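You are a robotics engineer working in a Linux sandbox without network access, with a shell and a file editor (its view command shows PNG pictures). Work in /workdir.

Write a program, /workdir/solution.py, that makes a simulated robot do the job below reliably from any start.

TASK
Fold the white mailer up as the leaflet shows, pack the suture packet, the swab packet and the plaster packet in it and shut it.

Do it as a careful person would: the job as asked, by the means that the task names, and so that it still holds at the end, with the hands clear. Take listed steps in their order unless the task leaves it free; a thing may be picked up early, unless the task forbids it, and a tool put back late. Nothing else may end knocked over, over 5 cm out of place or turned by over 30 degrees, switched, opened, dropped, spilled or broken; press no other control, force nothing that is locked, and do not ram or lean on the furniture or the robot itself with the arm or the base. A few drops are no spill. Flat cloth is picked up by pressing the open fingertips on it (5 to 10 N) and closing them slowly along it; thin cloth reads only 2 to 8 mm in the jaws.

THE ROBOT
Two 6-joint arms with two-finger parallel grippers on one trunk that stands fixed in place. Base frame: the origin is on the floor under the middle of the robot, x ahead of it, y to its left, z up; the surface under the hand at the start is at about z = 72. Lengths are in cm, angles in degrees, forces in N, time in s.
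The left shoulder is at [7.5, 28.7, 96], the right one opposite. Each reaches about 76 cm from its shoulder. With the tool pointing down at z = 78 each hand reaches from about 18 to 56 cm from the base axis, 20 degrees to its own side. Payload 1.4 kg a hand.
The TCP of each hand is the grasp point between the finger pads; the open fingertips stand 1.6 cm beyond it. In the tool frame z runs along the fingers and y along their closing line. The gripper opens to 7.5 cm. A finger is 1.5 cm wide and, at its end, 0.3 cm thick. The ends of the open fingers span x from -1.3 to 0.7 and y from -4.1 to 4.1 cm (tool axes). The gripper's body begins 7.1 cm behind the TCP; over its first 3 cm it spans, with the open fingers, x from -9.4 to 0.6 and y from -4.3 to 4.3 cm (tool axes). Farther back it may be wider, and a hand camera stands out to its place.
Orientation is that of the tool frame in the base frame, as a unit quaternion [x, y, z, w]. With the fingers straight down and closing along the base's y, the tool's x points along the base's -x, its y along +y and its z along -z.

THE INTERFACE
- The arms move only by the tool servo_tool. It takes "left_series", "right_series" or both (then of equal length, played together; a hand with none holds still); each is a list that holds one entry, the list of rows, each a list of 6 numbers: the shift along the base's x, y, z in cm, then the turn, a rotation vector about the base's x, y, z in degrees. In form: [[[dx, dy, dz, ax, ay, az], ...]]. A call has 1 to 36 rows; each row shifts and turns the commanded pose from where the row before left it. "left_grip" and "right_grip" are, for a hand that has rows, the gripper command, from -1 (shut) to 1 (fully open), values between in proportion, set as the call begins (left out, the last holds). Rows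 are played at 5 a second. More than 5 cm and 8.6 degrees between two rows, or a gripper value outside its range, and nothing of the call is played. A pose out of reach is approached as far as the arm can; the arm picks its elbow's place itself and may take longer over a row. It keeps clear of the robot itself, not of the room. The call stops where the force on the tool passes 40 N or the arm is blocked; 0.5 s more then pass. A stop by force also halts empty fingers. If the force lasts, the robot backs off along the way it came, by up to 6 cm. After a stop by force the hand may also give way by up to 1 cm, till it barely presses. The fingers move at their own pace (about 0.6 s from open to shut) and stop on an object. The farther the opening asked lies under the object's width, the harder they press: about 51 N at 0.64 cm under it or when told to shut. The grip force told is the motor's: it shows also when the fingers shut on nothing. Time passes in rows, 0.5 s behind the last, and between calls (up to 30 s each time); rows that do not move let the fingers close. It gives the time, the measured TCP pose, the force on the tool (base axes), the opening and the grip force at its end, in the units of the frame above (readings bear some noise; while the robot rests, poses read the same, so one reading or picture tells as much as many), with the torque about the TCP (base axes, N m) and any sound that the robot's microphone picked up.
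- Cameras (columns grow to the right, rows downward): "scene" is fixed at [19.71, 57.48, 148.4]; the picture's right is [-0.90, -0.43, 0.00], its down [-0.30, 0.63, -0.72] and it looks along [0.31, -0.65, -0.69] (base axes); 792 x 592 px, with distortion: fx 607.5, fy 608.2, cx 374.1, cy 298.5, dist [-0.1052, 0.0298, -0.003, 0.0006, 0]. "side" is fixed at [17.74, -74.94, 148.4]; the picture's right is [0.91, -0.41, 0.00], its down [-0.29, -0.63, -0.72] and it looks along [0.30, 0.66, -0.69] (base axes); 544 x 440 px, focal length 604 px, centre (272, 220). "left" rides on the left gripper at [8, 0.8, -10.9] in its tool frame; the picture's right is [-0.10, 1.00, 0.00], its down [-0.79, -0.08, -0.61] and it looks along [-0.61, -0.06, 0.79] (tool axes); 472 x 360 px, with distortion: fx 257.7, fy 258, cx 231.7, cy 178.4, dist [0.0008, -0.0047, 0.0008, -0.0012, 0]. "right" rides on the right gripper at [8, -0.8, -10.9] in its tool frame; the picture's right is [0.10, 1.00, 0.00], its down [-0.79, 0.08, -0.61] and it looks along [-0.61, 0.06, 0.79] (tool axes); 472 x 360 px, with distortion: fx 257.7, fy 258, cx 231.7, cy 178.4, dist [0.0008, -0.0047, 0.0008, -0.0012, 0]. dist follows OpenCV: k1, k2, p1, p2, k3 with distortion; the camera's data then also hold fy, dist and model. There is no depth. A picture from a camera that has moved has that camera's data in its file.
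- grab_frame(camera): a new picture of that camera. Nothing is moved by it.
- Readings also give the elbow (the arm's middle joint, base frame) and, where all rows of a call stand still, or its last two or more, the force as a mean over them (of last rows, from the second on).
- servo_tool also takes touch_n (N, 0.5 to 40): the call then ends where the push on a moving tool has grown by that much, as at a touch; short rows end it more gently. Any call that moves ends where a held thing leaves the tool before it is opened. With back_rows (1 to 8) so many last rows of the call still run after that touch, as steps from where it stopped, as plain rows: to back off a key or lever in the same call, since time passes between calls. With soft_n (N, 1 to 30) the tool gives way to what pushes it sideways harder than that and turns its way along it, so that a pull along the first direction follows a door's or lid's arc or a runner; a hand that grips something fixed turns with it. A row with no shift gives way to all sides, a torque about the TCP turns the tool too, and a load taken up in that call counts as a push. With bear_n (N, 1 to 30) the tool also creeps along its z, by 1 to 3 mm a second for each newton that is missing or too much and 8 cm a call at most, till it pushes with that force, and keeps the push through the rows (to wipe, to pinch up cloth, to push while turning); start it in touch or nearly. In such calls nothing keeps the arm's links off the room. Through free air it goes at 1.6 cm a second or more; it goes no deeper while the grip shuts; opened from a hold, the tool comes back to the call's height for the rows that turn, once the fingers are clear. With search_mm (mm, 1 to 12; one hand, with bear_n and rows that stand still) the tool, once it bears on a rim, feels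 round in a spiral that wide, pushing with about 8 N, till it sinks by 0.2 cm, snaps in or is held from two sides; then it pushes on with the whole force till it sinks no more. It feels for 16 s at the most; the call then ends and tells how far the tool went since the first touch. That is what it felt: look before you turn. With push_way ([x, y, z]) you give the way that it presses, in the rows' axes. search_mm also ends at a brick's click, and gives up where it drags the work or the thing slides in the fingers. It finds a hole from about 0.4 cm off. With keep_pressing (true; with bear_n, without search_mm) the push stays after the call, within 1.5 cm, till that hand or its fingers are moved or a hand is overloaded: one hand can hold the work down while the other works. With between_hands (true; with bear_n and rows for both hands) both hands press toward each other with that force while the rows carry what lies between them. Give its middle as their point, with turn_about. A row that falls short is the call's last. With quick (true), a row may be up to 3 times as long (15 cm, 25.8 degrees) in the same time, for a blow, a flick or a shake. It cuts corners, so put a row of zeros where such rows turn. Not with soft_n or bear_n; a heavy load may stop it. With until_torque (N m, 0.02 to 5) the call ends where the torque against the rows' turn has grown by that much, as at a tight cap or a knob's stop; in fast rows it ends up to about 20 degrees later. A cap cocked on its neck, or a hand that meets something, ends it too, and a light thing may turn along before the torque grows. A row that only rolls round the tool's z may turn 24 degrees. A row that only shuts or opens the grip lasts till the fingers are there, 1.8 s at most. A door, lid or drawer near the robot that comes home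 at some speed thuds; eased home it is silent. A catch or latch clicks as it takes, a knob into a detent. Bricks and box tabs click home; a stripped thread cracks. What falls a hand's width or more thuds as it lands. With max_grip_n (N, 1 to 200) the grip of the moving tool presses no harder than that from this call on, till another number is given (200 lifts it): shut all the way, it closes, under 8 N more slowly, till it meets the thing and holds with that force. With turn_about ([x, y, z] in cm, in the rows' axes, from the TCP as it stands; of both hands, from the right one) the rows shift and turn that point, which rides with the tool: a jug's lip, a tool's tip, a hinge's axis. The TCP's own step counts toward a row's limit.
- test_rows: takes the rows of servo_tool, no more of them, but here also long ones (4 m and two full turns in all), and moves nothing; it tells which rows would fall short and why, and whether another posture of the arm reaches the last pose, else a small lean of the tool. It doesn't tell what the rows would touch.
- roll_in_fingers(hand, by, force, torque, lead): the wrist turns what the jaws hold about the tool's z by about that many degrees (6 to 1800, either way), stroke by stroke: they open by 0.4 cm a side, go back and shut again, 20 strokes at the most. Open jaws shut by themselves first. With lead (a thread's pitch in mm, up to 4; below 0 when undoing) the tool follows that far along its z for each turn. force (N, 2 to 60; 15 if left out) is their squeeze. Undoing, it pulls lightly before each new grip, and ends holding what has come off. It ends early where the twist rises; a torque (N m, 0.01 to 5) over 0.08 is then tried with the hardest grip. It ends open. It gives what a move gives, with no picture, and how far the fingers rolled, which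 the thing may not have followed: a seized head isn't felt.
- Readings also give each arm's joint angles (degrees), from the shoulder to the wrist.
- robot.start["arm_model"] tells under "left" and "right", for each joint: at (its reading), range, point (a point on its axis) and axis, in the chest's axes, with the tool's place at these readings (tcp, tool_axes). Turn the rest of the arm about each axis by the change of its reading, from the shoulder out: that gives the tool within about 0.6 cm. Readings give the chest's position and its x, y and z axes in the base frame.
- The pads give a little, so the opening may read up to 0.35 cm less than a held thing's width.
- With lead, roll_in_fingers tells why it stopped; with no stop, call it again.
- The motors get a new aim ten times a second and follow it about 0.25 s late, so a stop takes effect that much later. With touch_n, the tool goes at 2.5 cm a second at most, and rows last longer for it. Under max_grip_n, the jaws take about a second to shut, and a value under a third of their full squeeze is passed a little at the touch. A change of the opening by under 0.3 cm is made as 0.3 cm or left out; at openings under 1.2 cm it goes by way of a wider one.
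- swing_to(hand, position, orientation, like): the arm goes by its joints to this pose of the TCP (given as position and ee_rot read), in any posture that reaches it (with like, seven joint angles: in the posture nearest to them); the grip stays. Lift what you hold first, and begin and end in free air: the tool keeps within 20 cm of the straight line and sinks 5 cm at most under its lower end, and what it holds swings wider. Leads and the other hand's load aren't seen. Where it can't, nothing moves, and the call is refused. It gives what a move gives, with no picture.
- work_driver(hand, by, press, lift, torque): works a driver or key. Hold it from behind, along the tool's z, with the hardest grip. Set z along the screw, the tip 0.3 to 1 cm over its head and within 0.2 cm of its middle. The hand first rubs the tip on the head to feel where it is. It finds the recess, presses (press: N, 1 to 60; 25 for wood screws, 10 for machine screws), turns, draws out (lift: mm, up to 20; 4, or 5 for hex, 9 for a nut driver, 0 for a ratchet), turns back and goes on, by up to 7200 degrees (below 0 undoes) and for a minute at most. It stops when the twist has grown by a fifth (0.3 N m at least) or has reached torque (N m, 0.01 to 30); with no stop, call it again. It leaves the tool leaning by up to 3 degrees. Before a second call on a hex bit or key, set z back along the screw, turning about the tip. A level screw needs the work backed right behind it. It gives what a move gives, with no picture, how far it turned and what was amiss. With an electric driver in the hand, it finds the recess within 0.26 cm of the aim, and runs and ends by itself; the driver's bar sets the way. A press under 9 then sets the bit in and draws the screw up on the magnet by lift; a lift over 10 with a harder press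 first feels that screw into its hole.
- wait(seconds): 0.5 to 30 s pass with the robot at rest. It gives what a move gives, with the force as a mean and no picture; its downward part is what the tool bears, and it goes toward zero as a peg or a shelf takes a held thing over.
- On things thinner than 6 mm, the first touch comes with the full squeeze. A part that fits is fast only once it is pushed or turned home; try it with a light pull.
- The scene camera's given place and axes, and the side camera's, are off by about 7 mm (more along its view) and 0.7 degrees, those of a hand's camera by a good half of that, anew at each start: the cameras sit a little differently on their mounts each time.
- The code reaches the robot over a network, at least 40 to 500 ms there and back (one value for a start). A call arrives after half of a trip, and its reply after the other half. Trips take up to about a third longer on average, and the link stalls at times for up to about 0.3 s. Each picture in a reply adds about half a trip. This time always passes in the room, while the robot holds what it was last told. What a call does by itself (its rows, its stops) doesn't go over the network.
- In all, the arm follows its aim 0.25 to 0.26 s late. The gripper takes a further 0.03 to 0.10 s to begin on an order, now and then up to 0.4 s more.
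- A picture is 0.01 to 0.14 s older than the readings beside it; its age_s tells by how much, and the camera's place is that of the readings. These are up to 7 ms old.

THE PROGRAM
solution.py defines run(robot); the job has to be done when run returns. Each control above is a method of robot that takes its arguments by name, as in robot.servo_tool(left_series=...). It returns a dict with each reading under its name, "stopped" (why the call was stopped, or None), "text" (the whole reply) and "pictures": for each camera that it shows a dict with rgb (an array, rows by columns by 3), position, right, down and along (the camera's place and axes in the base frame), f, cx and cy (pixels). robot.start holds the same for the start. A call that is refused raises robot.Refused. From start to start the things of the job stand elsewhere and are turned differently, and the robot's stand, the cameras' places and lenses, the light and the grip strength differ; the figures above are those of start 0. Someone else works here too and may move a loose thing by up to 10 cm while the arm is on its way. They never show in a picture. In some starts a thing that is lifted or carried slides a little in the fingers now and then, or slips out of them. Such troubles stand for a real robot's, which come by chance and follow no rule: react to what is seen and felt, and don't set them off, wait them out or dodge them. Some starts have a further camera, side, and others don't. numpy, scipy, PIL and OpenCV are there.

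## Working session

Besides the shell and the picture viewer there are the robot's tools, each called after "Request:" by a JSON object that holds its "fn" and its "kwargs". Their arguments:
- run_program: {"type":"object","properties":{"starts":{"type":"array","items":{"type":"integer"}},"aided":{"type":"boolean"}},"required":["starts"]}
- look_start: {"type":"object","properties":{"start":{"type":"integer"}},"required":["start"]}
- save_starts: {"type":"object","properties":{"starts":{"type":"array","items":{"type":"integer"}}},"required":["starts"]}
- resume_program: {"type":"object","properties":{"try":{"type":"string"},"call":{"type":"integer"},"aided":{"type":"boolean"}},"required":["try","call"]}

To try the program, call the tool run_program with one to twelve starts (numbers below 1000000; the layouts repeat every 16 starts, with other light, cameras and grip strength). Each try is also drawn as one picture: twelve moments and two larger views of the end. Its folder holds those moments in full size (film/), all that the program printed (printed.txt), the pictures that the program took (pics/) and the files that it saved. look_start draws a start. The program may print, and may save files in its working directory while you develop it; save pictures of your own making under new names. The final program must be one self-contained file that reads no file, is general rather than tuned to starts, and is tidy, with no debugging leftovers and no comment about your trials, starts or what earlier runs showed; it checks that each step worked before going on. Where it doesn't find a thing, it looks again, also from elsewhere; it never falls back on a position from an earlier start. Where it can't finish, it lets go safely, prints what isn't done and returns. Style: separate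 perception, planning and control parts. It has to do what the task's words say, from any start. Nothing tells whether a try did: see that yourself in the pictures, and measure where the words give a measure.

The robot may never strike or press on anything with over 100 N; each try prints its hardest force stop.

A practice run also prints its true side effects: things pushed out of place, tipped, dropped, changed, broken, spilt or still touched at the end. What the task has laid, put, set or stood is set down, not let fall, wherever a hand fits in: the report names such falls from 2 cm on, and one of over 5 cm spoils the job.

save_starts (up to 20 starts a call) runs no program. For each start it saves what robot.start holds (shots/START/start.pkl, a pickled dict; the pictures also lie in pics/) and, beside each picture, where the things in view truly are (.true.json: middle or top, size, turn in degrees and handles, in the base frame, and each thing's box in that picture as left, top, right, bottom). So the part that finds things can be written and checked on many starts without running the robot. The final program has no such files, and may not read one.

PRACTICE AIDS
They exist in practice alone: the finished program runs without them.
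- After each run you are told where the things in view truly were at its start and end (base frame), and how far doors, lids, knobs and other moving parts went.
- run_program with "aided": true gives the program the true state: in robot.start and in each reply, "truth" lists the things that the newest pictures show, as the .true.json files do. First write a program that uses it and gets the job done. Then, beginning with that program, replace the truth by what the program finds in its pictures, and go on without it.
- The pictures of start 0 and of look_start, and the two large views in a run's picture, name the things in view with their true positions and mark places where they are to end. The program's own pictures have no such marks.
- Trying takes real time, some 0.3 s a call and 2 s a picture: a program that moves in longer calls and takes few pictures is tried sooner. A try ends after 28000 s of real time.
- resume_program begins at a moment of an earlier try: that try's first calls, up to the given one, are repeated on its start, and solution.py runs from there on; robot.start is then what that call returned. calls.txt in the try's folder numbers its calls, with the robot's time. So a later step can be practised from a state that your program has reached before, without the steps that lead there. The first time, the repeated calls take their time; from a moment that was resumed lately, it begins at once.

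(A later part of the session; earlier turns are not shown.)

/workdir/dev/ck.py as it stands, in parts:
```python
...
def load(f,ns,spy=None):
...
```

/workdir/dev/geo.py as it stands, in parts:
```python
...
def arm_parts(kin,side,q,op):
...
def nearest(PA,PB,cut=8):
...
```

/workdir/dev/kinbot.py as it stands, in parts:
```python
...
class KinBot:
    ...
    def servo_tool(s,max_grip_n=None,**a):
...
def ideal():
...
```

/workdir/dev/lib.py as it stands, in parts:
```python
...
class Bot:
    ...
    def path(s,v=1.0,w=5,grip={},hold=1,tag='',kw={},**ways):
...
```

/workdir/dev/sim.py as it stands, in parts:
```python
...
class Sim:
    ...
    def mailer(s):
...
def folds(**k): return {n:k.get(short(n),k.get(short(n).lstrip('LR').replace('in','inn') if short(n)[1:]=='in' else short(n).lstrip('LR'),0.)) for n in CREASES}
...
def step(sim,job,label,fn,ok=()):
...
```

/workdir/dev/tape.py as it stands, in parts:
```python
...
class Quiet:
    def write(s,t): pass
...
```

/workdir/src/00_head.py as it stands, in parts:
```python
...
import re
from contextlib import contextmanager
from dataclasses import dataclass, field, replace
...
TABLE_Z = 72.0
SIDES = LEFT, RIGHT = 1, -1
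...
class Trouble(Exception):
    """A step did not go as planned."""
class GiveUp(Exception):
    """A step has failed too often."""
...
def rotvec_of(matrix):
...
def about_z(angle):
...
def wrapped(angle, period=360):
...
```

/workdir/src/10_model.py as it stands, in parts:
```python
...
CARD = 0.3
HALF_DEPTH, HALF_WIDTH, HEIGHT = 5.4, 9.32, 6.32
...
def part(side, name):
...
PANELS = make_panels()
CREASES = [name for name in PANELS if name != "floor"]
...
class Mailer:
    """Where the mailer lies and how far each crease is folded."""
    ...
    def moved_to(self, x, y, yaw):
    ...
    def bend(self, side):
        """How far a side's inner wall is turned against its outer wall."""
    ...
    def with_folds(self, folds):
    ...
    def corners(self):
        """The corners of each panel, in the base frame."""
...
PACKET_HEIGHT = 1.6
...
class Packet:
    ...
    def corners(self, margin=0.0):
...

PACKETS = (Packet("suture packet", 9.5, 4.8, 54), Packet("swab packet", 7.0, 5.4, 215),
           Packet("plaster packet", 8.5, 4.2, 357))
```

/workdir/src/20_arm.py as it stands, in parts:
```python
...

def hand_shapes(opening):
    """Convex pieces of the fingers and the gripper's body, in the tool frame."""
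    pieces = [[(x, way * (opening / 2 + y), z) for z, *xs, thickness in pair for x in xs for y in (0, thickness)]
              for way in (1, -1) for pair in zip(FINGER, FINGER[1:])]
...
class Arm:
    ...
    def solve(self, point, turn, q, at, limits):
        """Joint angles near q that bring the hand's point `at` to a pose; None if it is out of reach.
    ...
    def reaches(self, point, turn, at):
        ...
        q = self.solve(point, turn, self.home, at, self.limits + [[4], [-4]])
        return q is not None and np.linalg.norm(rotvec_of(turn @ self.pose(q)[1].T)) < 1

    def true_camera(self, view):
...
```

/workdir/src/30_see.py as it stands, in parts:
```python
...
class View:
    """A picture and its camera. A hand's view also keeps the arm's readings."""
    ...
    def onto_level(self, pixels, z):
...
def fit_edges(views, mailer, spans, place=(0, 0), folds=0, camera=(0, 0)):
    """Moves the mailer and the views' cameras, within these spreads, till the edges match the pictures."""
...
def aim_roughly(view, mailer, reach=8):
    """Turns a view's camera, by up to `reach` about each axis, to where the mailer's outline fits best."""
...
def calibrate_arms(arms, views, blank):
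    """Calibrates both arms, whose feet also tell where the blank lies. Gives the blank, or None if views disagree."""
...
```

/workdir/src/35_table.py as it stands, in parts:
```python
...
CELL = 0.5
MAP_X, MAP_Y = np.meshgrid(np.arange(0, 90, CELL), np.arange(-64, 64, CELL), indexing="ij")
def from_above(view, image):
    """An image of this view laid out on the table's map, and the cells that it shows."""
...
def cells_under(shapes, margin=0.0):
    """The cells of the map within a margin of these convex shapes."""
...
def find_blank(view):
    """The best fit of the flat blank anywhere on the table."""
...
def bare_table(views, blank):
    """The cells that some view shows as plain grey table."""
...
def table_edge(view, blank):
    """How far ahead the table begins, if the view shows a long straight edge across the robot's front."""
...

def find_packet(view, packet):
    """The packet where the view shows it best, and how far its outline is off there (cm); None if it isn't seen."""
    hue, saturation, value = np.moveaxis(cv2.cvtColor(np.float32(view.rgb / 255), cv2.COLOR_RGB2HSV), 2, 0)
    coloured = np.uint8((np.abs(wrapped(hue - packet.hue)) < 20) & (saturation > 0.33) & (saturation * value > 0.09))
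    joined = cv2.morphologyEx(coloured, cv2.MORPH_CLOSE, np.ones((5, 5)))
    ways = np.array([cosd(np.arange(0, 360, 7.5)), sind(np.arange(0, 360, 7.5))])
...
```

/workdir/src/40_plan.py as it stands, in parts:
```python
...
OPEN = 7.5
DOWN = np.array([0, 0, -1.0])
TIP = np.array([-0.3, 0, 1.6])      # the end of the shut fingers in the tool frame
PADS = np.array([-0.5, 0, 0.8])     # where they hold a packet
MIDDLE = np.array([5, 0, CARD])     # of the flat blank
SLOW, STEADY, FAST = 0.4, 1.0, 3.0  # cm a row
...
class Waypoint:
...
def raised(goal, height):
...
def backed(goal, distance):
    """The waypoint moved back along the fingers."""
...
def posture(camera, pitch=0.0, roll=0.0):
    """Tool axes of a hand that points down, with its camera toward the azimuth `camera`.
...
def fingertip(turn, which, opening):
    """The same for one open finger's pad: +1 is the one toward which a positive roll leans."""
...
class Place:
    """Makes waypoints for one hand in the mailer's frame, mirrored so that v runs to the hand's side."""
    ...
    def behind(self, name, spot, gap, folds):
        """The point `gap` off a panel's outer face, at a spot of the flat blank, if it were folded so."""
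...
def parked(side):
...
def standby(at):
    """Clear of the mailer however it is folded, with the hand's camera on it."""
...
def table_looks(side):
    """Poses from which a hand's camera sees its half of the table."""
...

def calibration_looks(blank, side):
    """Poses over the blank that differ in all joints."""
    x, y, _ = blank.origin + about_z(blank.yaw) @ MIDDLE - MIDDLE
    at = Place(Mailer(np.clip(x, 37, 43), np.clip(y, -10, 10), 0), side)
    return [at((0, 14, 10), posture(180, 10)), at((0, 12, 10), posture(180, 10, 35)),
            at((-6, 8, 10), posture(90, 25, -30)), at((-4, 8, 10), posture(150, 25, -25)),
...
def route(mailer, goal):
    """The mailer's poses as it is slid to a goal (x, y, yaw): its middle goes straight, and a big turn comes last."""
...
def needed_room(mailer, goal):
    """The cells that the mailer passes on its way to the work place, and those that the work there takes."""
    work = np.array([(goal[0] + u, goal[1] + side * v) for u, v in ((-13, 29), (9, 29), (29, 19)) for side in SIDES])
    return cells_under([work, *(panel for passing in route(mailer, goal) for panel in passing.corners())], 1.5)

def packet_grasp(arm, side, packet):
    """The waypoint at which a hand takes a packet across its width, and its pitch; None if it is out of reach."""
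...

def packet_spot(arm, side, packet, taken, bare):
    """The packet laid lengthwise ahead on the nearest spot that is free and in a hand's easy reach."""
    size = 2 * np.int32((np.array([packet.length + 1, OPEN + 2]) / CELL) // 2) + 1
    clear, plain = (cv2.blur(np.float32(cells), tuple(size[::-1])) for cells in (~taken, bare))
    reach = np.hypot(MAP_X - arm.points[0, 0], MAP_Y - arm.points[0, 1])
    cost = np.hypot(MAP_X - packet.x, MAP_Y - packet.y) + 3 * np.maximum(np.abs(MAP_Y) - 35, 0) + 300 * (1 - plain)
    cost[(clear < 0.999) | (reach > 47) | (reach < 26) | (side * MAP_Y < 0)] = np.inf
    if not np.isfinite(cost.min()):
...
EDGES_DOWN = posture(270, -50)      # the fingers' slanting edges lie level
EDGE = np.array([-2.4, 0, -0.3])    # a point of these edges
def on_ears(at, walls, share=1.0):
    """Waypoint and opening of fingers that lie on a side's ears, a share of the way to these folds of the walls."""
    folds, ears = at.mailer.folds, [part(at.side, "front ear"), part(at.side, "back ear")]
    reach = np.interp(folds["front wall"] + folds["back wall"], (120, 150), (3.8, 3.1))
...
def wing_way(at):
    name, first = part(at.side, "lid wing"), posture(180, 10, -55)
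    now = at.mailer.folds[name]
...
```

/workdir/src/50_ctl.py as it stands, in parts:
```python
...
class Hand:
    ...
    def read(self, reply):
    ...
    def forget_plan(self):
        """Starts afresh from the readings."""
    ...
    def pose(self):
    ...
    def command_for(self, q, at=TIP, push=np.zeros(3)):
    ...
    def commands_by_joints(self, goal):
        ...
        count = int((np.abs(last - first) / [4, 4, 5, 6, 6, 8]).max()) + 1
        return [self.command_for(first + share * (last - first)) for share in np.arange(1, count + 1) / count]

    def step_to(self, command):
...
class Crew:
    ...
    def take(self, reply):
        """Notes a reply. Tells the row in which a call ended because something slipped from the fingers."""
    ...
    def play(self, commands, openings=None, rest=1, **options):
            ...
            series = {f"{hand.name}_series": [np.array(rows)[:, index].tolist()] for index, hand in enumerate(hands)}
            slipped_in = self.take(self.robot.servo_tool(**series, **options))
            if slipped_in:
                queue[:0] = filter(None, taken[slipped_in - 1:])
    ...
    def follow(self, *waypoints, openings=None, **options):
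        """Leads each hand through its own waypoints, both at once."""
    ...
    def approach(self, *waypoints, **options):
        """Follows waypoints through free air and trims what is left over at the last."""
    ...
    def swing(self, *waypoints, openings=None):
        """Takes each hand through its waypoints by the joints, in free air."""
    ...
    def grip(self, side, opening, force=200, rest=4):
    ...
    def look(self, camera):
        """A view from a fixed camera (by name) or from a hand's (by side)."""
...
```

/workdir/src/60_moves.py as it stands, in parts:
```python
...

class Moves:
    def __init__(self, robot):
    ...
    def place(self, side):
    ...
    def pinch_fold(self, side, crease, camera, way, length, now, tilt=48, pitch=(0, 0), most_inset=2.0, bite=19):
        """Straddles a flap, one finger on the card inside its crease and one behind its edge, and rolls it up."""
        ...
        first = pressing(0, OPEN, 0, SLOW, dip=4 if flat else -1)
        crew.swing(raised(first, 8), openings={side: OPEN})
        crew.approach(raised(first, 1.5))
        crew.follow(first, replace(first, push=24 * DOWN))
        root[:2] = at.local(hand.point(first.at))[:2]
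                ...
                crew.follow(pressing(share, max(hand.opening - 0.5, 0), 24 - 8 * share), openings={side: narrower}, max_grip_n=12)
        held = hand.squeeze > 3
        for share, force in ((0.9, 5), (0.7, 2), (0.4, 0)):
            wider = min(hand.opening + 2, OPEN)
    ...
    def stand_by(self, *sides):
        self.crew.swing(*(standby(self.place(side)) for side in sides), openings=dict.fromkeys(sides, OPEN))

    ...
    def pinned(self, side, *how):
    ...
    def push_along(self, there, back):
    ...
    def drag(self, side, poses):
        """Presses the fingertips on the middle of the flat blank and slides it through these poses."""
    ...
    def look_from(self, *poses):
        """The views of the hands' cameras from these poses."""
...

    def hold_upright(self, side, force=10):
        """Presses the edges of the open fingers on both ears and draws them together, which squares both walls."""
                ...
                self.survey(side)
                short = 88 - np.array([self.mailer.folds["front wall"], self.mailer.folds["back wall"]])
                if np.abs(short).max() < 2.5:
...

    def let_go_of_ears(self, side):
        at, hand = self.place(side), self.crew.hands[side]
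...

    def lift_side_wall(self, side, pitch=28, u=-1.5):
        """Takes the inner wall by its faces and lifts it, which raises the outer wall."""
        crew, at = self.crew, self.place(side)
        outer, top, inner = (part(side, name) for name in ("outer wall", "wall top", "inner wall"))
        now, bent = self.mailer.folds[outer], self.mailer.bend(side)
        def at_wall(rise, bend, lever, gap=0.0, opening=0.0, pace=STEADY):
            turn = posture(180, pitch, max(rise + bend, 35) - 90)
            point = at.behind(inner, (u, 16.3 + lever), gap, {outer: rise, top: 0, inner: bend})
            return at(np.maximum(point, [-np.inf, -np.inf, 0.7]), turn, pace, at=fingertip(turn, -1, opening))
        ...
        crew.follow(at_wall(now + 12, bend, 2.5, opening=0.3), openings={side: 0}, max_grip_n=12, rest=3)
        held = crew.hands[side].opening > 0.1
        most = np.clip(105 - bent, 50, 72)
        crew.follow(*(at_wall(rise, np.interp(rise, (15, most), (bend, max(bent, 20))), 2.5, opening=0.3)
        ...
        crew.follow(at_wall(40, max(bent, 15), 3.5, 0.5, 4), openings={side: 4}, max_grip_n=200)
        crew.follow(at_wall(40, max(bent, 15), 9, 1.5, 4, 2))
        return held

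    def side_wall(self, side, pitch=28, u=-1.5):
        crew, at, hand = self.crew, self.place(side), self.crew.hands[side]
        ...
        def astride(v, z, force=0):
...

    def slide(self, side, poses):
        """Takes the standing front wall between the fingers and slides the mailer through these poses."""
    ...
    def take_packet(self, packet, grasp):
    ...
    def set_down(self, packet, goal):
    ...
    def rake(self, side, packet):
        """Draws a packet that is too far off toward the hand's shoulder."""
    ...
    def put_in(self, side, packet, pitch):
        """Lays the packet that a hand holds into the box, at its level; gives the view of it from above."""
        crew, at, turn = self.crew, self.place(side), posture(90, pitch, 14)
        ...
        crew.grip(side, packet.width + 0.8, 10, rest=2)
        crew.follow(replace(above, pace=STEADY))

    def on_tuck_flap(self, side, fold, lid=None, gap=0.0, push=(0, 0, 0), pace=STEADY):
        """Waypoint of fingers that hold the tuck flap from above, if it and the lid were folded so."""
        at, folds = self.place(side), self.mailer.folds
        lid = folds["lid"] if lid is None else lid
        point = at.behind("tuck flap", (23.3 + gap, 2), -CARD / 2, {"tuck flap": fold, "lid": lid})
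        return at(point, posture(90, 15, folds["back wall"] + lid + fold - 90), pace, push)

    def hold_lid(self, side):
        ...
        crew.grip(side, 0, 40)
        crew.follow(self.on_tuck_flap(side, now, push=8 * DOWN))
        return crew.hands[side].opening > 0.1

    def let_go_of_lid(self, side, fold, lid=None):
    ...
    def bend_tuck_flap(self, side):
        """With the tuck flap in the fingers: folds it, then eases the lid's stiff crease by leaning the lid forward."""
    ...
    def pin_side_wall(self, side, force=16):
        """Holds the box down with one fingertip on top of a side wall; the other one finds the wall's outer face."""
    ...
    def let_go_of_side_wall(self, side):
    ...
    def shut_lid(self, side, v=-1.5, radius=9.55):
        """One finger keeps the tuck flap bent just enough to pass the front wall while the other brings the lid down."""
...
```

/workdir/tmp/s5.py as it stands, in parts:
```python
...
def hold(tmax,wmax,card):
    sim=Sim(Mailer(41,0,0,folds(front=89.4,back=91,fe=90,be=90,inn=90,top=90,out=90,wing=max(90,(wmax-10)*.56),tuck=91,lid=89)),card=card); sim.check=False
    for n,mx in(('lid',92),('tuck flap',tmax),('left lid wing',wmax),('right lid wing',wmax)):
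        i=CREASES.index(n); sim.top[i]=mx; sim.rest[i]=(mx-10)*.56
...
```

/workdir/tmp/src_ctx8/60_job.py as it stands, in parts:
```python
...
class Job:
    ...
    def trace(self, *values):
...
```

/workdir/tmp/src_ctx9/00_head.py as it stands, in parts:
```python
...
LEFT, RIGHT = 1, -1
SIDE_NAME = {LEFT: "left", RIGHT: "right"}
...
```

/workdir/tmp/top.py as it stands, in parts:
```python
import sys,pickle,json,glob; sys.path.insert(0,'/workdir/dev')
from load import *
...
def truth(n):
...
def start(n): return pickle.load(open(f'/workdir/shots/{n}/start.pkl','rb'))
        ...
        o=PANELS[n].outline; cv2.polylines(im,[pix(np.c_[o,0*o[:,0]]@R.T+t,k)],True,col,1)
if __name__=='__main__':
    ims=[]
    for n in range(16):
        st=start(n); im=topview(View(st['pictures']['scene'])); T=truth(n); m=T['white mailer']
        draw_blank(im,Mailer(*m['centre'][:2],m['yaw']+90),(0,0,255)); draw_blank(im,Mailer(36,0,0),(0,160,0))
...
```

```bash
cd /workdir; python3 - <<'E'
s=open('src/60_moves.py').read()
a=s.index('    def hold_upright'); b=s.index('    def let_go_of_ears')
s=s[:a]+'''    def hold_ears(self, side, force=10):
        """Presses the edges of the open fingers on both ears. Gives a move that draws the walls to some folds by them."""
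        crew, at, hand = self.crew, self.place(side), self.crew.hands[side]
        first, opening = on_ears(at, (90, 90), 0)
        crew.swing(at((-4, 19, 16), posture(180, 10, -30)), at((-2, 14, 11), EDGES_DOWN), openings={side: opening})
        crew.approach(replace(raised(first, 1.2), pace=STEADY))
        crew.follow(first, replace(first, push=0.7 * force * DOWN))
        higher = np.clip(hand.point(EDGE)[2] - first.point[2], -0.5, 0.5)

        def draw(walls, share=1.0):
            goal, width = on_ears(at, walls, share)
            crew.follow(replace(raised(goal, higher), push=force * DOWN), openings={side: width}, max_grip_n=15)

        return draw

'''+s[b:]
a=s.index('    def side_wall'); b=s.index('    def slide')
s=s[:a]+'''    def astride(self, side, v, z, force=0):
        """Waypoint of fingers on both sides of a side wall."""
        return self.place(side)((SIDE_WALL_U, v, z), posture(180, 28), 0.7, force * DOWN)

    def roll_side_wall(self, side):
        """Pushes the outer wall upright, then rolls the inner wall over the ears and down inside."""
        crew, at = self.crew, self.place(side)
        outer, top, inner = (part(side, name) for name in ("outer wall", "wall top", "inner wall"))
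        now, bent = self.mailer.folds[outer], self.mailer.bend(side)

        def pushing(rise, bend, lever, gap, lean, opening=0):
            turn = posture(180, 28, -lean)
            point = at.behind(inner, (SIDE_WALL_U, 16.3 + lever), gap, {outer: rise, top: bend / 3, inner: 2 * bend / 3})
            return at(np.maximum(point, [-np.inf, -np.inf, 0.9]), turn, at=fingertip(turn, 1, opening))

        crew.swing(pushing(now, bent, 9, 3.5, 45), openings={side: 0})
        crew.follow(replace(pushing(now, bent, 1, 2, 45), pace=2), pushing(max(now + 8, 65), bent, 1, 0.3, 42))
        crew.follow(pushing(68, bent, 1, 0.3, 36, 3.5), openings={side: 3.5})
        crew.follow(pushing(75, bent, 1, 0.3, 30, 7), openings={side: 7})
        crew.follow(pushing(90, bent, 1, 0.1, 28, 7), pushing(90, bent + 15, 3, 0.1, 25, 7),
                    pushing(90, max(bent + 15, 60), 4.3, 0.1, 22, 7),
                    pushing(90, max(bent + 15, 78), 4.5, 0.1, 18, 7), pushing(90, max(bent + 15, 95), 4.5, 0, 12, 7))
        crew.follow(pushing(88, 118, 4.5, 0, 6, 5.8), openings={side: 5.8})
        crew.follow(self.astride(side, 7.5, 3.2), openings={side: 5}, max_grip_n=12)
        crew.follow(self.astride(side, 7.8, 2), openings={side: 4.2})

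    def seat_side_wall(self, side):
        """Squeezes the two layers of a side wall together and presses them down, so that the tabs click home."""
        crew, hand = self.crew, self.crew.hands[side]
        crew.follow(self.astride(side, 8.3, 1.3), openings={side: 3.2})
        crew.follow(self.astride(side, 8.7, 1.3), openings={side: 2}, max_grip_n=30)
        for _ in range(4):
            crew.follow(self.astride(side, 9, 1.4), openings={side: 0}, max_grip_n=45, rest=4)
            if hand.opening < 1.15:
                break
            crew.follow(self.astride(side, 9, 1.4, 10), self.astride(side, 9, 1.7))
        crew.grip(side, 0, 10, rest=2)
        crew.follow(self.astride(side, 9, 1.2, 24), rest=2)
        crew.follow(self.astride(side, 9, 1.4))
        for opening, v in ((3.5, 8.7), (5.5, 8.5), (OPEN, 8.5)):
            crew.follow(self.astride(side, v, 2.8), openings={side: opening}, max_grip_n=200)
        crew.follow(self.astride(side, 8.5, 7), self.astride(side, 9, 11), replace(self.astride(side, 14, 14), pace=FAST))

'''+s[b:]
s=s.replace('def lift_side_wall(self, side, pitch=28, u=-1.5):','def lift_side_wall(self, side):').replace("posture(180, pitch, max(rise","posture(180, 28, max(rise").replace("at.behind(inner, (u, 16.3 + lever), gap, {outer: rise, top: 0","at.behind(inner, (SIDE_WALL_U, 16.3 + lever), gap, {outer: rise, top: 0")
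s=s.replace('''        held = crew.hands[side].opening > 0.1
        most''','''        if crew.hands[side].opening < 0.1:
            raise Trouble("the inner wall is not between the fingers")
        most''').replace('''at_wall(40, max(bent, 15), 9, 1.5, 4, 2))
        return held
''','''at_wall(40, max(bent, 15), 9, 1.5, 4, 2))
        self.stand_by(side)
''')
s=s.replace('''        held = hand.squeeze > 3
''','').replace('''openings={side: OPEN})
        return held
''','''openings={side: OPEN})
        self.stand_by(side)
''')
s=s.replace('''        crew.follow(self.on_tuck_flap(side, now, push=8 * DOWN))
        return crew.hands[side].opening > 0.1
''','''        if crew.hands[side].opening < 0.1:
            raise Trouble("the tuck flap is not between the fingers")
        crew.follow(self.on_tuck_flap(side, now, push=8 * DOWN))
''')
s=s.replace('''class Moves:''','''SIDE_WALL_U = -1.5      # where the fingers work on a side wall, clear of the standing lid


class Moves:''')
s=s.rstrip('\n')+'''

    def back_off(self):
        """Lets go of whatever the hands hold or press, and takes them up and out of the way."""
        self.pins.clear()
        for side, hand in self.crew.hands.items():
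            hand.forget_plan()
            here = Waypoint(side, hand.point(), hand.pose()[1], np.zeros(3), TIP, STEADY)
            clear = backed(here, 4)
            clear = replace(raised(clear, max(TABLE_Z + 14 - clear.point[2], 0)), pace=2)
            opening = min(hand.opening + 2.5, OPEN)
            for goal in (here, backed(here, 4), clear):
                with suppress(Trouble):
                    self.crew.follow(goal, openings={side: opening}, max_grip_n=200)
        for side in sorted(SIDES, key=lambda side: -side * self.crew.hands[side].point()[1]):
            with suppress(Trouble):
                self.stand_by(side)
'''
open('src/60_moves.py','w').write(s)
s=open('src/00_head.py').read().replace('import contextmanager','import contextmanager, suppress'); open('src/00_head.py','w').write(s)
s=open('src/50_ctl.py').read().replace('''            slipped_in = self.take(self.robot.servo_tool(**series, **options))
''','''            try:
                reply = self.robot.servo_tool(**series, **options)
            except self.robot.Refused as refusal:
                raise Trouble(str(refusal)) from refusal
            slipped_in = self.take(reply)
'''); open('src/50_ctl.py','w').write(s)
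E
cat > src/70_job.py <<'E'
# ======================================================================================
# The job
# ======================================================================================

FRONT, BACK, LID, TUCK = "front wall", "back wall", "lid", "tuck flap"
SIDE_PIN = (0, 18, CARD), posture(90, 38), 22, OPEN     # on a side wall that still lies flat
FLOOR_PIN = (-1, 3.6, CARD), posture(90, 30, 8), 15


class Job(Moves):
    def __init__(self, robot):
        super().__init__(robot)
        self.station = None     # the pose (x, y, yaw) in which the mailer is worked on
        self.bare = None        # the cells of the table's map on which a packet may be put
        self.packets = {packet.name: packet for packet in PACKETS}      # those outside the box
        self.stirred = {}       # creases that were worked on since the last survey, and their likely folds

    def fold(self, name):
        return self.mailer.folds[name]

    def do(self):
        self.achieve("finding the blank", lambda: self.station is not None, self.get_bearings)
        self.achieve("laying the blank straight", self.is_in_place, self.put_in_place, tries=4)
        for side in SIDES:
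            self.achieve("creasing an inner wall", lambda: self.mailer.bend(side) > 15, self.crease_inner_wall, side, tries=5)
        self.achieve("raising the front wall", lambda: self.fold(FRONT) > 72, self.raise_front_wall, tries=8)
        self.achieve("raising the back wall", lambda: self.fold(BACK) > 70, self.raise_back_wall, tries=5)
        self.station[0] = max(self.station[0], 41)      # leaves the wrists room in front of the trunk
        for side in SIDES:
            self.achieve("folding the ears in", lambda: not self.open_ears(side), self.fold_ears, side, tries=4)
        for side in (RIGHT, LEFT):
            self.achieve("locking a side wall", lambda: self.is_locked(side), self.lock_side_wall, side, tries=5)
        for name in ("plaster packet", "suture packet", "swab packet"):
            self.achieve(f"packing the {name}", lambda: name not in self.packets, self.pack, name, tries=6)
        self.achieve("shutting the lid", self.is_shut, self.shut, tries=4)

    def achieve(self, what, done, step, *arguments, tries=3):
        """Repeats a step till its result is seen."""
        for _ in range(tries):
            if done():
                return
            try:
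                if self.station is not None and step != self.put_in_place and not self.is_in_place():
                    self.put_in_place()
                step(*arguments)
            except Trouble as trouble:
                print(f"{what}: {trouble}")
                self.recover()
        if not done():
            raise GiveUp(what)

    def recover(self):
        if self.station is not None:
            self.back_off()
            with suppress(Trouble):
                self.survey(*SIDES)

    # ---- Looking

    def get_bearings(self):
        """Finds the blank, calibrates the arms and cameras on it, and chooses the work place."""
        crew = self.crew
        crew.swing(*map(parked, SIDES), openings=dict.fromkeys(SIDES, OPEN))
        blank = self.search_blank()
        views = [self.look_from(*calibration_looks(blank, side), parked(side)) for side in SIDES]
        self.mailer = calibrate_arms([crew.hands[side].arm for side in SIDES], views, blank)
        if self.mailer is None:
            raise Trouble("the hands' cameras disagree about the blank")
        for name in crew.fixed_cameras:
            view = crew.look(name)
            aim_roughly(view, self.mailer, 3.2)
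            if fit_edges([view], self.mailer, (8, 5, 3, 3), camera=(1, 1)).support.sum() > 100:
                crew.fixed_poses[name] = view.position, view.axes
        views = self.look_over_table()
        self.bare = bare_table(views, self.mailer)
        edge = max(table_edge(view, self.mailer) for view in views)
        self.bare &= MAP_X > edge + 1
        self.station = np.array([np.clip(edge + HALF_DEPTH + 1, 36, 43), 0, 0])

    def search_blank(self):
        fits = [find_blank(self.crew.look(name)) for name in self.crew.fixed_cameras]
        if max(fit.support.sum() for fit in fits) < 120:
            fits += [find_blank(view) for side in SIDES for view in self.look_from(*table_looks(side))]
        best = max(fits, key=lambda fit: fit.support.sum())
        if best.support.sum() < 60:
            raise Trouble("the blank is not in sight")
        return best.mailer

    def look_over_table(self):
        """Notes where the packets are that can be seen from afar; gives the views."""
        views = [view for side in SIDES for view in self.look_from(*table_looks(side))]
        views += [self.crew.look(name) for name in self.crew.fixed_poses]
        for name, packet in self.packets.items():
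            found, _ = min((find_packet(view, packet) for view in views), key=lambda sighting: sighting[1])
            self.packets[name] = found or replace(packet, x=np.nan)
        return views

    def survey(self, *sides):
        """Measures the mailer's place and folds with the cameras of these hands, which stand by."""
        views = [self.crew.look(side) for side in sides]
        self.mailer = track_mailer(views, self.mailer, self.stirred)
        self.stirred = {}

    # ---- The packets

    def reach_for(self, name):
        """Brings a hand over a packet, till its camera shows the packet where it was expected. Gives the grasp."""
        for _ in range(6):
            if np.isnan(self.packets[name].x):
                self.look_over_table()
            packet = self.packets[name]
            if np.isnan(packet.x):
                raise Trouble(f"the {name} is not in sight")
            side = LEFT if packet.y > 0 else RIGHT
            arm = self.crew.hands[side].arm
            grasp = packet_grasp(arm, side, packet)
            if grasp is None:
                self.packets[name] = self.rake(side, packet)
                continue
            found, misfit = find_packet(*self.look_from(backed(grasp[0], 9)), packet)
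            self.packets[name] = found or replace(packet, x=np.nan)
            if misfit < 0.3 and np.hypot(found.x - packet.x, found.y - packet.y) < 1.5:
                if abs(wrapped(found.yaw - packet.yaw, 180)) < 12:
                    return packet_grasp(arm, side, found, grasp[0].turn) or grasp
        raise Trouble(f"the {name} can't be reached")

    @contextmanager
    def carrying(self, name):
        """Holds a packet; if the way fails with the packet still in the fingers, it is put back."""
        grasp, pitch = self.reach_for(name)
        packet = self.packets[name]
        try:
            self.take_packet(packet, grasp)
            yield grasp, pitch
        except Trouble:
            if abs(self.crew.hands[grasp.side].opening - packet.width) < 0.8:
                self.crew.swing(raised(grasp, 9))
                self.set_down(packet, grasp)
            raise

    def move_aside(self, name, needed):
        with self.carrying(name) as (grasp, pitch):
            side, packet = grasp.side, self.packets[name]
            others = [other.corners() for other in self.packets.values() if other.name != name and not np.isnan(other.x)]
            bare = self.bare | cells_under([packet.corners()], 3)
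            spot = packet_spot(self.crew.hands[side].arm, side, packet, needed | cells_under(others, 2), bare)
            self.set_down(packet, Place(Mailer(spot.x, spot.y, 90 * side), side)((0, 0.5, 1.3), posture(90, pitch), at=PADS))
            self.packets[name] = spot
        self.crew.swing(parked(side))

    def pack(self, name):
        level = CARD + PACKET_HEIGHT * (len(PACKETS) - len(self.packets))
        with self.carrying(name) as (grasp, pitch):
            side, packet = grasp.side, replace(self.packets[name], level=level)
            self.crew.follow(replace(raised(grasp, 9), pace=2))
            self.put_in(side, packet, pitch)
        view = self.crew.look(side)
        self.crew.follow(self.place(side)((-3, 16, 14), posture(90, pitch, 14), FAST, at=PADS))
        self.stand_by(*SIDES)
        if shows_inside(view, self.mailer, packet):
            del self.packets[name]
        self.survey(*SIDES)

    # ---- The work place

    def is_in_place(self):
        off = self.mailer.pose - self.station
        return -1 < off[0] < 1.6 and abs(off[1]) < 2.5 and abs(wrapped(off[2])) < 5

    def put_in_place(self):
        needed = needed_room(self.mailer, self.station)
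        for name in self.packets:
            self.achieve(f"moving the {name} aside", lambda: not self.is_in_the_way(name, needed),
                         self.move_aside, name, needed, tries=4)
        self.stand_by(*SIDES)
        self.survey(*SIDES)
        side, poses = LEFT if self.mailer.y > -3 else RIGHT, route(self.mailer, self.station)
        if self.fold(FRONT) > 50:
            self.slide(side, poses)
        else:
            self.drag(side, poses)
        self.stand_by(*SIDES)
        self.survey(*SIDES)

    def is_in_the_way(self, name, needed):
        packet = self.packets[name]
        return np.isnan(packet.x) or (cells_under([packet.corners()]) & needed).any()

    # ---- Folding

    def crease_inner_wall(self, side):
        """While the wall lies flat: bends it up a little, so that a finger gets under it later."""
        self.stirred[part(side, "inner wall")] = 22
        self.pinch_fold(side, (0, 16.3), 180, 1, 6.2, self.mailer.bend(side), 48, (5, 10), most_inset=0.6, bite=12)
        self.survey(side)

    def push(self, side, way, name, likely):
        self.stirred[name] = likely
        self.push_along(*way(self.place(side)))
        self.survey(side)

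    def raise_front_wall(self):
        now = self.fold(FRONT)
        if now < 42:
            self.stirred[FRONT] = 23 if now < 15 else 80
            self.pinch_fold(LEFT, (-HALF_DEPTH, 5.5), 90, -1, 6.3, now, 48, (0, 20))
            self.survey(*SIDES)
        else:
            with self.pinned(RIGHT, *SIDE_PIN):
                self.push(LEFT, front_wall_way, FRONT, 80)

    def raise_back_wall(self):
        with self.pinned(RIGHT, *SIDE_PIN):
            if self.fold(BACK) < 8:
                self.stirred[BACK] = 15
                self.pinch_fold(LEFT, (HALF_DEPTH, 10.8), 90, 1, 6.0, self.fold(BACK), 42)
                self.survey(LEFT)
            if self.fold(BACK) >= 8:
                self.push(LEFT, back_wall_way, BACK, 78)
        self.survey(*SIDES)

    def open_ears(self, side):
        return [name for name in ("front ear", "back ear") if self.fold(part(side, name)) < 66]

    def fold_ears(self, side):
        with self.pinned(-side, *(FLOOR_PIN if self.is_locked(-side) else SIDE_PIN)):
            for name in self.open_ears(side):
                self.push(side, front_ear_way if name == "front ear" else back_ear_way, part(side, name), 78)
        self.survey(*SIDES)

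    def is_locked(self, side):
        return abs(self.fold(part(side, "outer wall")) - 90) < 10 and self.mailer.bend(side) > 165

    @contextmanager
    def walls_square(self, side):
        """A hand holds the front and back walls square by its side's ears."""
        draw, aims = self.hold_ears(side), np.full(2, 90.0)
        for share in (0.33, 0.67):
            draw(aims, share)
        for _ in range(4):
            draw(aims)
            self.stirred.update({FRONT: 88, BACK: 88})
            self.survey(-side)
            short = 88 - np.array([self.fold(FRONT), self.fold(BACK)])
            if np.abs(short).max() < 2.5:
                break
            aims += np.clip(short, -6, 6)
        else:
            self.let_go_of_ears(side)
            raise Trouble("the walls don't come square")
        yield
        self.let_go_of_ears(side)

    def lock_side_wall(self, side):
        outer, top, inner = (part(side, name) for name in ("outer wall", "wall top", "inner wall"))
        with self.pinned(-side, *FLOOR_PIN) if self.is_locked(-side) else self.walls_square(-side):
            if self.fold(outer) < 20:
                self.stirred.update({outer: 32, inner: self.fold(inner)})
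                self.lift_side_wall(side)
                self.survey(side)
            if self.fold(outer) >= 15:
                self.stirred.update({outer: 90, top: 90, inner: 90})
                self.roll_side_wall(side)
                self.seat_side_wall(side)
                self.stand_by(side)
        self.survey(*SIDES)

    # ---- Shutting

    def is_shut(self):
        return self.fold(BACK) + self.fold(LID) > 174 and self.fold(TUCK) > 75

    def fold_wing(self, side):
        self.hold_lid(-side)
        self.stirred[LID] = self.fold(LID)
        self.push(side, wing_way, part(side, "lid wing"), 94)
        self.let_go_of_lid(-side, self.fold(TUCK))
        self.survey(*SIDES)

    def fold_tuck_flap(self):
        self.hold_lid(LEFT)
        self.pin_side_wall(RIGHT)
        self.stirred.update({LID: 15, TUCK: 54})
        self.bend_tuck_flap(LEFT)
        self.let_go_of_side_wall(RIGHT)
        self.survey(*SIDES)

    def shut(self):
        for side in SIDES:
            self.achieve("folding a wing in", lambda: self.fold(part(side, "lid wing")) > 86, self.fold_wing, side)
        self.achieve("folding the tuck flap", lambda: self.fold(TUCK) > 40, self.fold_tuck_flap)
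        self.pin_side_wall(RIGHT)
        self.stirred.update({LID: 91, TUCK: 90})
        self.shut_lid(LEFT)
        self.survey(*SIDES)


def run(robot):
    job = Job(robot)
    try:
        job.do()
        print("The mailer is folded, packed and shut.")
    except GiveUp as step:
        print(f"Not done: {step}, and what comes after it.")
    with suppress(Trouble):
        job.crew.swing(*map(parked, SIDES), openings=dict.fromkeys(SIDES, OPEN))
E
```

```text
(no output)
```

```bash
cd /workdir; python3 - <<'E'
def sub(path,old,new,count=1):
    s=open(path).read(); assert old in s,(path,old); open(path,'w').write(s.replace(old,new,count))
J='src/70_job.py'
s=open(J).read()
a=s.index('        self.achieve("laying the blank straight"'); b=s.index('    def recover')
s=s[:a]+'''        for side in SIDES:
            self.work("creasing an inner wall", lambda: self.mailer.bend(side) > 15, self.crease_inner_wall, side, tries=5)
        self.work("raising the front wall", lambda: self.fold(FRONT) > 72, self.raise_front_wall, tries=8)
        self.work("raising the back wall", lambda: self.fold(BACK) > 70, self.raise_back_wall, tries=5)
        self.station[0] = max(self.station[0], 41)      # leaves the wrists room in front of the trunk
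        for side in SIDES:
            self.work("folding the ears in", lambda: not self.open_ears(side), self.fold_ears, side)
        for side in (RIGHT, LEFT):
            self.work("locking a side wall", lambda: self.is_locked(side), self.lock_side_wall, side, tries=5)
        for name in ("plaster packet", "suture packet", "swab packet"):
            self.work(f"packing the {name}", lambda: name not in self.packets, self.pack, name, tries=6)
        self.work("shutting the lid", self.is_shut, self.shut)

    def achieve(self, what, done, step, *arguments, tries=4):
        """Repeats a step till its result is seen."""
        for _ in range(tries):
            if done():
                return
            try:
                step(*arguments)
            except Trouble as trouble:
                print(f"{what}: {trouble}")
                self.recover()
        if not done():
            raise GiveUp(what)

    def work(self, what, done, step, *arguments, tries=4):
        """The same for a step that needs the mailer at the work place."""
        def in_place():
            self.achieve("laying the mailer straight", self.is_in_place, self.put_in_place)
            step(*arguments)

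        self.achieve(what, done, in_place, tries=tries)

'''+s[b:]
a=s.index('    def pack(self'); b=s.index('    # ---- The work place')
s=s[:a]+'''    def pack(self, name):
        side, level = LEFT, CARD + PACKET_HEIGHT * (len(PACKETS) - len(self.packets))
        try:
            with self.carrying(name) as (grasp, pitch):
                side = grasp.side
                self.crew.follow(replace(raised(grasp, 9), pace=2))
                self.put_in(side, replace(self.packets[name], level=level), pitch)
        except Trouble as trouble:
            print(f"packing the {name}: {trouble}")
            self.recover()
        if shows_inside(self.look_inside(side), self.mailer, replace(self.packets[name], level=level)):
            del self.packets[name]
        self.stand_by(*SIDES)
        self.survey(*SIDES)

'''+s[b:]
s=s.replace('''                    return packet_grasp(arm, side, found, grasp[0].turn) or grasp
''','''                    return moved_along(grasp[0], packet, found), grasp[1]
''')
s=s.replace('''            spot = packet_spot(self.crew.hands[side].arm, side, packet, needed | cells_under(others, 2), bare)''','''            spot = packet_spot(self.crew.hands[side].arm, side, packet, needed | cells_under(others, 3), bare)''')
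s=s.replace('''            self.drag(side, poses)
''','''            self.crew.swing(parked(-side))
            self.drag(side, poses)
''')
s=s.replace('self.achieve("folding a wing in"','self.work("folding a wing in"').replace('self.achieve("folding the tuck flap"','self.work("folding the tuck flap"')
s=s.replace('''            self.achieve(f"moving the {name} aside", lambda: not self.is_in_the_way(name, needed),
                         self.move_aside, name, needed, tries=4)''','''            self.achieve(f"moving the {name} aside", lambda: not self.is_in_the_way(name, needed), self.move_aside, name, needed)''')
open(J,'w').write(s)
P='src/40_plan.py'
sub(P,'''    work = np.array([(goal[0] + u, goal[1] + side * v) for u, v in ((-13, 29), (9, 29), (29, 19)) for side in SIDES])
''','''    work = np.array([(x, side * y) for x, y in ((22, 29), (50, 29), (65, 19)) for side in SIDES])
''')
sub(P,'''    size = 2 * np.int32((np.array([packet.length + 1, OPEN + 2]) / CELL) // 2) + 1
    clear, plain = (cv2.blur(np.float32(cells), tuple(size[::-1])) for cells in (~taken, bare))
''','''    clear, plain = (cv2.blur(np.float32(cells), [2 * int(size / 2 / CELL + margin) + 1 for size in (packet.width, packet.length)])
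                    for cells, margin in ((~taken, 3), (bare, 6)))
''')
sub(P,'''def packet_spot(''','''def moved_along(goal, packet, moved):
    """The waypoint that lies to the moved packet as the given one does to the packet."""
    turn = about_z(wrapped(moved.yaw - packet.yaw, 180))
    return replace(goal, point=[moved.x, moved.y, 0] + turn @ (goal.point - [packet.x, packet.y, 0]), turn=turn @ goal.turn)


def packet_spot(''')
sub(P,'''def calibration_looks(blank, side):
    """Poses over the blank that differ in all joints."""
    x, y, _ = blank.origin + about_z(blank.yaw) @ MIDDLE - MIDDLE
    at = Place(Mailer(np.clip(x, 37, 43), np.clip(y, -10, 10), 0), side)
''','''def facing_robot(mailer, most=0):
    """The mailer as if it were turned about its middle to within so many degrees of straight."""
    yaw = np.clip(wrapped(mailer.yaw), -most, most)
    return mailer.moved_to(*(mailer.origin + (about_z(mailer.yaw) - about_z(yaw)) @ MIDDLE)[:2], yaw)


def calibration_looks(blank, side):
    """Poses over the blank that differ in all joints."""
    x, y, _ = facing_robot(blank).pose
    at = Place(Mailer(np.clip(x, 37, 43), np.clip(y, -10, 10), 0), side)
''')
M='src/60_moves.py'
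sub(M,'''        self.crew.swing(*(standby(self.place(side)) for side in sides), openings=dict.fromkeys(sides, OPEN))''','''        mailer = facing_robot(self.mailer, 8)
        self.crew.swing(*(standby(Place(mailer, side)) for side in sides), openings=dict.fromkeys(sides, OPEN))''')
sub(M,'''        """Lays the packet that a hand holds into the box, at its level; gives the view of it from above."""''','''        """Lays the packet that a hand holds into the box, at its level."""''')
sub(M,'''        crew.follow(replace(above, pace=STEADY))
''','''        crew.follow(replace(above, pace=STEADY))

    def look_inside(self, side):
        crew, at, turn = self.crew, self.place(side), posture(90, 13, 14)
        crew.follow(at((-1.5, 0.5, 12), turn, 2, at=PADS), openings={side: 5.5}, max_grip_n=200)
        view = crew.look(side)
        crew.follow(at((-3, 16, 14), turn, FAST, at=PADS))
        return view
''')
T='src/35_table.py'
sub(T,'''def find_packet(view, packet):
    """The packet where the view shows it best, and how far its outline is off there (cm); None if it isn't seen."""
    hue, saturation, value = np.moveaxis(cv2.cvtColor(np.float32(view.rgb / 255), cv2.COLOR_RGB2HSV), 2, 0)
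    coloured = np.uint8((np.abs(wrapped(hue - packet.hue)) < 20) & (saturation > 0.33) & (saturation * value > 0.09))
''','''def packet_colour(view, packet):
    hue, saturation, value = np.moveaxis(cv2.cvtColor(np.float32(view.rgb / 255), cv2.COLOR_RGB2HSV), 2, 0)
    return np.uint8((np.abs(wrapped(hue - packet.hue)) < 20) & (saturation > 0.33) & (saturation * value > 0.09))


def shows_inside(view, mailer, packet):
    """Whether a view from above shows the packet's colour within the box's walls."""
    pixels = np.argwhere(cv2.morphologyEx(packet_colour(view, packet), cv2.MORPH_OPEN, np.ones((3, 3))))[:, ::-1]
    if len(pixels) == 0:
        return False
    spots = (view.onto_level(pixels, TABLE_Z + packet.level + PACKET_HEIGHT) - mailer.origin) @ about_z(mailer.yaw)
    return np.count_nonzero((np.abs(spots[:, :2]) < [HALF_DEPTH, HALF_WIDTH]).all(1)) > 200


def find_packet(view, packet):
    """The packet where the view shows it best, and how far its outline is off there (cm); None if it isn't seen."""
    coloured = packet_colour(view, packet)
''')
E
cat > tmp/r3.py <<'E'
"kinematic dry run of the whole flow on the layouts; perception replaced by the truth"
import sys; sys.path.insert(0,'/workdir/dev')
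from kinbot import *
from top import *
import load
ideal()
def dry(n,whole=False,T=None):
    T=T or truth(n); m=T['white mailer']; M=Mailer(*m['centre'][:2],wrapped(m['yaw']+90)); bot=KinBot(n); job=Job(bot); crew=job.crew
    W={p.name:replace(p,x=T[p.name]['centre'][0],y=T[p.name]['centre'][1],yaw=wrapped(T[p.name]['yaw'],180)) for p in PACKETS}; W0=dict(W); log=[]
    st=start(n); fixed=[View(st['pictures'][c]) for c in crew.fixed_cameras]
    for v in fixed: aim_roughly(v,M,3.2); fit_edges([v],M,(8,5,3,3),camera=(1,1))
    crew.look=lambda c:None
    def bearings():
        bot.label='cal'; crew.swing(*map(parked,SIDES))
        for side in SIDES: job.look_from(*calibration_looks(M,side),parked(side))
        job.mailer=M; job.look_over_table(); job.bare=bare_table(fixed,M); edge=max(table_edge(v,M) for v in fixed); job.bare&=MAP_X>edge+1; job.station=np.array([np.clip(edge+6.4,36,43),0,0])
    def over():
        for side in SIDES: job.look_from(*table_looks(side))
        job.packets={k:W[k] for k in job.packets}
    def survey(*s): job.mailer=job.mailer.with_folds(job.stirred); job.stirred={}
    job.get_bearings=bearings; job.look_over_table=over; job.survey=survey; job.check_hold=lambda *a:0
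    load.find_packet=lambda v,p:(W[p.name],.1); load.shows_inside=lambda *a:True
    def wrap(name,after=None):
        f=getattr(job,name)
        def g(*a):
            bot.label=name; r=f(*a)
            if after: after(r,*a)
            return r
        setattr(job,name,g)
    def raked(r,side,p): W[p.name]=r; log.append('rake '+p.name[:3])
    def aside(r,name,_): W[name]=job.packets[name]; log.append(f'{name[:3]}->{W[name].x:.0f},{W[name].y:.0f}')
    wrap('rake',raked); wrap('move_aside',aside); wrap('drag'); wrap('pack'); wrap('slide')
    wrap('reach_for',lambda r,name:log.append(f'p{r[1]}'))
    for k in 'crease_inner_wall raise_front_wall raise_back_wall fold_ears lock_side_wall fold_wing fold_tuck_flap shut_lid'.split(): wrap(k)
    ch=job.crew.grip
    def grip(side,op,*a,**k): bot.hold[SIDE_NAME[side]]=.3; return ch(side,op,*a,**k)
    crew.grip=grip; bot.hold=dict(left=.3,right=.3)
    try:
        if whole: job.do()
        else:
            bearings(); job.put_in_place(); job.station[0]=max(41,job.station[0]); job.mailer=Mailer(job.station[0],0,0,{k:0 if k in(LID,TUCK) or 'wing' in k else 90 for k in CREASES})
            for k in list(job.packets): job.pack(k)
    except (Trouble,GiveUp) as e: log.append(f'FAIL {e}')
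    # clearance of the standing box while fetching packets
    B={k:v for k,v in zip(PANELS,job.mailer.corners()) if k in('lid','left lid wing','right lid wing','tuck flap')}; near=(9,)
    if not whole:
      for _,l,q,g in bot.trace[::2]:
        if l in('pack','reach_for') and _>n_drag(bot):
            for h in q: near=min(near,geo.nearest({k:v for k,v in geo.arm_parts(geo.KIN[h],h,q[h],g[h]).items() if k!='upper'},B,3)[:3],key=lambda x:x[0])
    print(n,f't{bot.t:.0f} x{job.station[0]:.0f}',*log,{k:float(v) for k,v in bot.guard.items() if v<2},'box',np.round(near[0],1),near[1:],flush=True)
    im=from_above(fixed[0],fixed[0].rgb)[0][...,::-1].copy(); im[job.bare]=im[job.bare]*[.7,1,.7]; nd=needed_room(M,np.array([36,0,0])); im[nd]=im[nd]*[.8,.8,1]
    im[cells_under([p.corners() for p in W.values()])]=255,0,0
    return cv2.resize(im[:19:-1,::-1],None,fx=1.5,fy=1.5)
def n_drag(bot): return max([t[0] for t in bot.trace if t[1]=='drag']+[0])+3
if __name__=='__main__':
    ims=[dry(int(n),'w' in sys.argv) for n in sys.argv[1:] if n!='w']
    while len(ims)%4: ims.append(ims[0]*0)
    cv2.imwrite(f'/workdir/tmp/m{int(sys.argv[1])//8}.png',np.vstack([np.hstack(ims[i:i+4]) for i in range(0,len(ims),4)]))
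E
cd tmp; (python3 r3.py 0 1 2 3 4 5 6 7 > a0.txt 2>&1 &) ; time python3 r3.py 8 9 10 11 12 13 14 15 > a1.txt 2>&1; sleep 15; cat a0.txt a1.txt | cut -c1-420
```

```text
0 t256 x41 p13 sut->52,34 p13 swa->38,35 p13 p13 p13 {} box 0.2 ('j5', 'tuck flap')
1 t269 x41 p13 sut->46,55 p25 swa->34,35 p13 p13 p13 {('reach_for', 'lcam', 'beam'): 0.3} box 0.2 ('j5', 'tuck flap')
2 t224 x41 p13 pla->34,-34 p13 p13 p13 {} box 0.2 ('j5', 'tuck flap')
3 t226 x41 p13 swa->52,35 p13 p13 p13 {} box 0.3 ('j5', 'tuck flap')
4 t288 x41 p13 sut->49,34 p13 swa->36,43 p13 p13 p13 {} box 0.2 ('j5', 'tuck flap')
5 t241 x41 p13 pla->32,-34 p13 p13 p13 {('reach_for', 'rcam', 'beam'): 1.6} box 0.2 ('j5', 'tuck flap')
6 t269 x41 p13 sut->48,34 p13 swa->50,46 p13 p13 p13 {} box 0.2 ('j5', 'tuck flap')
7 t272 x41 p13 sut->47,39 p13 swa->48,49 p13 p13 p13 {} box 0.2 ('j5', 'tuck flap')
8 t254 x41 p13 sut->40,34 p13 swa->52,35 p13 p13 p13 {} box 0.3 ('j5', 'tuck flap')
9 t247 x41 p25 swa->52,38 p13 pla->39,-34 p13 p13 p13 {} box 0.2 ('j5', 'tuck flap')
10 t276 x41 p13 sut->45,34 p13 swa->50,44 p25 pla->52,-34 p13 p13 p13 {} box 0.3 ('j5', 'tuck flap')
11 t265 x42 p13 sut->52,34 p13 swa->40,35 p13 p13 p13 {} box 0.2 ('j5', 'tuck flap')
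12 t267 x41 p13 sut->40,34 p13 swa->50,44 p13 p13 p13 {} box 0.2 ('j5', 'tuck flap')
13 t246 x41 p13 sut->47,34 p13 swa->34,35 p13 p13 p13 {} box 0.3 ('j5', 'tuck flap')
14 t260 x41 p13 sut->52,42 p13 swa->38,35 p13 p13 p13 {} box 0.3 ('j5', 'tuck flap')
15 t237 x41 p13 pla->52,-36 p13 p13 p13 {('reach_for', 'lcam', 'beam'): 0.0, ('reach_for', 'lbar', 'beam'): 0.0} box 0.2 ('j5', 'tuck flap')
real	1m41.663s
user	1m32.960s
sys	0m0.731s
```

```bash
cd /workdir; python3 - <<'E'
def sub(path,old,new,count=1):
    s=open(path).read(); assert old in s,(path,old); open(path,'w').write(s.replace(old,new,count))
sub('src/20_arm.py','''        return q is not None and np.linalg.norm(rotvec_of(turn @ self.pose(q)[1].T)) < 1
''','''        return q is not None and np.linalg.norm(rotvec_of(turn @ self.pose(q)[1].T)) < 1 and self.near_trunk(q) == 0

    def near_trunk(self, q):
        """How far the hand is too near to the beam that carries the arms."""
        tcp, tool = self.pose(q)
        x, _, z = (tcp + HAND_CORNERS @ tool.T).T
        return max(np.minimum(BEAM_CORNER[0] - x, BEAM_CORNER[1] - z).max() + 3, 0)

    def clear_of_trunk(self, q):
        tcp, tool = self.pose(q)
        found = self.solve(tcp + [self.near_trunk(q), 0, 0], tool, q, np.zeros(3), self.limits)
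        return q if found is None else found
''')
sub('src/20_arm.py','''

def hand_shapes''','''HAND_CORNERS = np.array([(x, y, z) for x, y, z in ((9, 1.5, -10), (9.5, 1.5, -13), (-9.4, 6, -6), (0.6, 6, -6))
                         for y in (-y, y)])
BEAM_CORNER = 16, 87    # x and z of its upper front edge


def hand_shapes''')
sub('src/50_ctl.py','''        return [self.command_for(first + share * (last - first)) for share in np.arange(1, count + 1) / count]
''','''        way = [self.arm.clear_of_trunk(first + share * (last - first)) for share in np.arange(1, count) / count]
        return [self.command_for(q) for q in [*way, last]]
''')
sub('src/40_plan.py','''3 * np.maximum(np.abs(MAP_Y) - 35, 0) + 300 * (1 - plain)
    cost[(clear < 0.999) | (reach > 47)''','''6 * np.maximum(np.abs(MAP_Y) - 35, 0) + 200 * (1 - plain)
    cost[(clear < 0.999) | (reach > 51)''')
E
cat > tmp/r4.py <<'E'
import sys; sys.path.insert(0,'/workdir/dev')
from kinbot import *
ideal(); bot=KinBot(check=False); a=bot.arm['left']
for x,y in((41,0),(42,2),(41,-2)):
 for back in(90,93):
  M=Mailer(x,y,0,{k:0 if k in(LID,TUCK) or 'wing' in k else 90 for k in CREASES}).with_folds({BACK:back}); at=Place(M,1)
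  B={k:v for k,v in zip(PANELS,M.corners())}; out=[]
  for pitch in(0,13,19,25):
    best=[]
    for z in(2.2,3.8,5.4):
        g=at((1.2,.5,z),posture(90,pitch,14),at=PADS); q=a.solve(g.point,g.turn,a.home,PADS,a.limits)
        A=geo.arm_parts(geo.KIN['left'],'left',q,5.6); A.pop('upper')
        best.append(geo.nearest({k:v for k,v in A.items() if k[:2] not in('fa','fb')},B,5))
    b=min(best,key=lambda t:t[0]); out.append(f'p{pitch}: {b[0]:.1f} {b[1]}-{b[2]}')
  print(x,y,back,*out,sep=' | ')
E
python3 tmp/r4.py
```

```text
41 | 0 | 90 | p0: 0.2 j5-tuck flap | p13: 0.3 j5-tuck flap | p19: 0.2 j5-tuck flap | p25: 0.1 j5-tuck flap
41 | 0 | 93 | p0: 0.0 j5-tuck flap | p13: 0.0 j5-tuck flap | p19: 0.0 j5-tuck flap | p25: 0.0 j5-tuck flap
42 | 2 | 90 | p0: 0.0 j5-tuck flap | p13: 0.1 j5-tuck flap | p19: 0.0 j5-tuck flap | p25: 0.0 j5-tuck flap
42 | 2 | 93 | p0: 0.0 j5-tuck flap | p13: 0.0 j5-tuck flap | p19: 0.0 j5-tuck flap | p25: 0.0 j5-tuck flap
41 | -2 | 90 | p0: 0.5 j5-tuck flap | p13: 0.4 j5-tuck flap | p19: 0.4 j5-tuck flap | p25: 0.3 j5-tuck flap
41 | -2 | 93 | p0: 0.0 j5-tuck flap | p13: 0.0 j5-tuck flap | p19: 0.0 j5-tuck flap | p25: 0.0 j5-tuck flap
```

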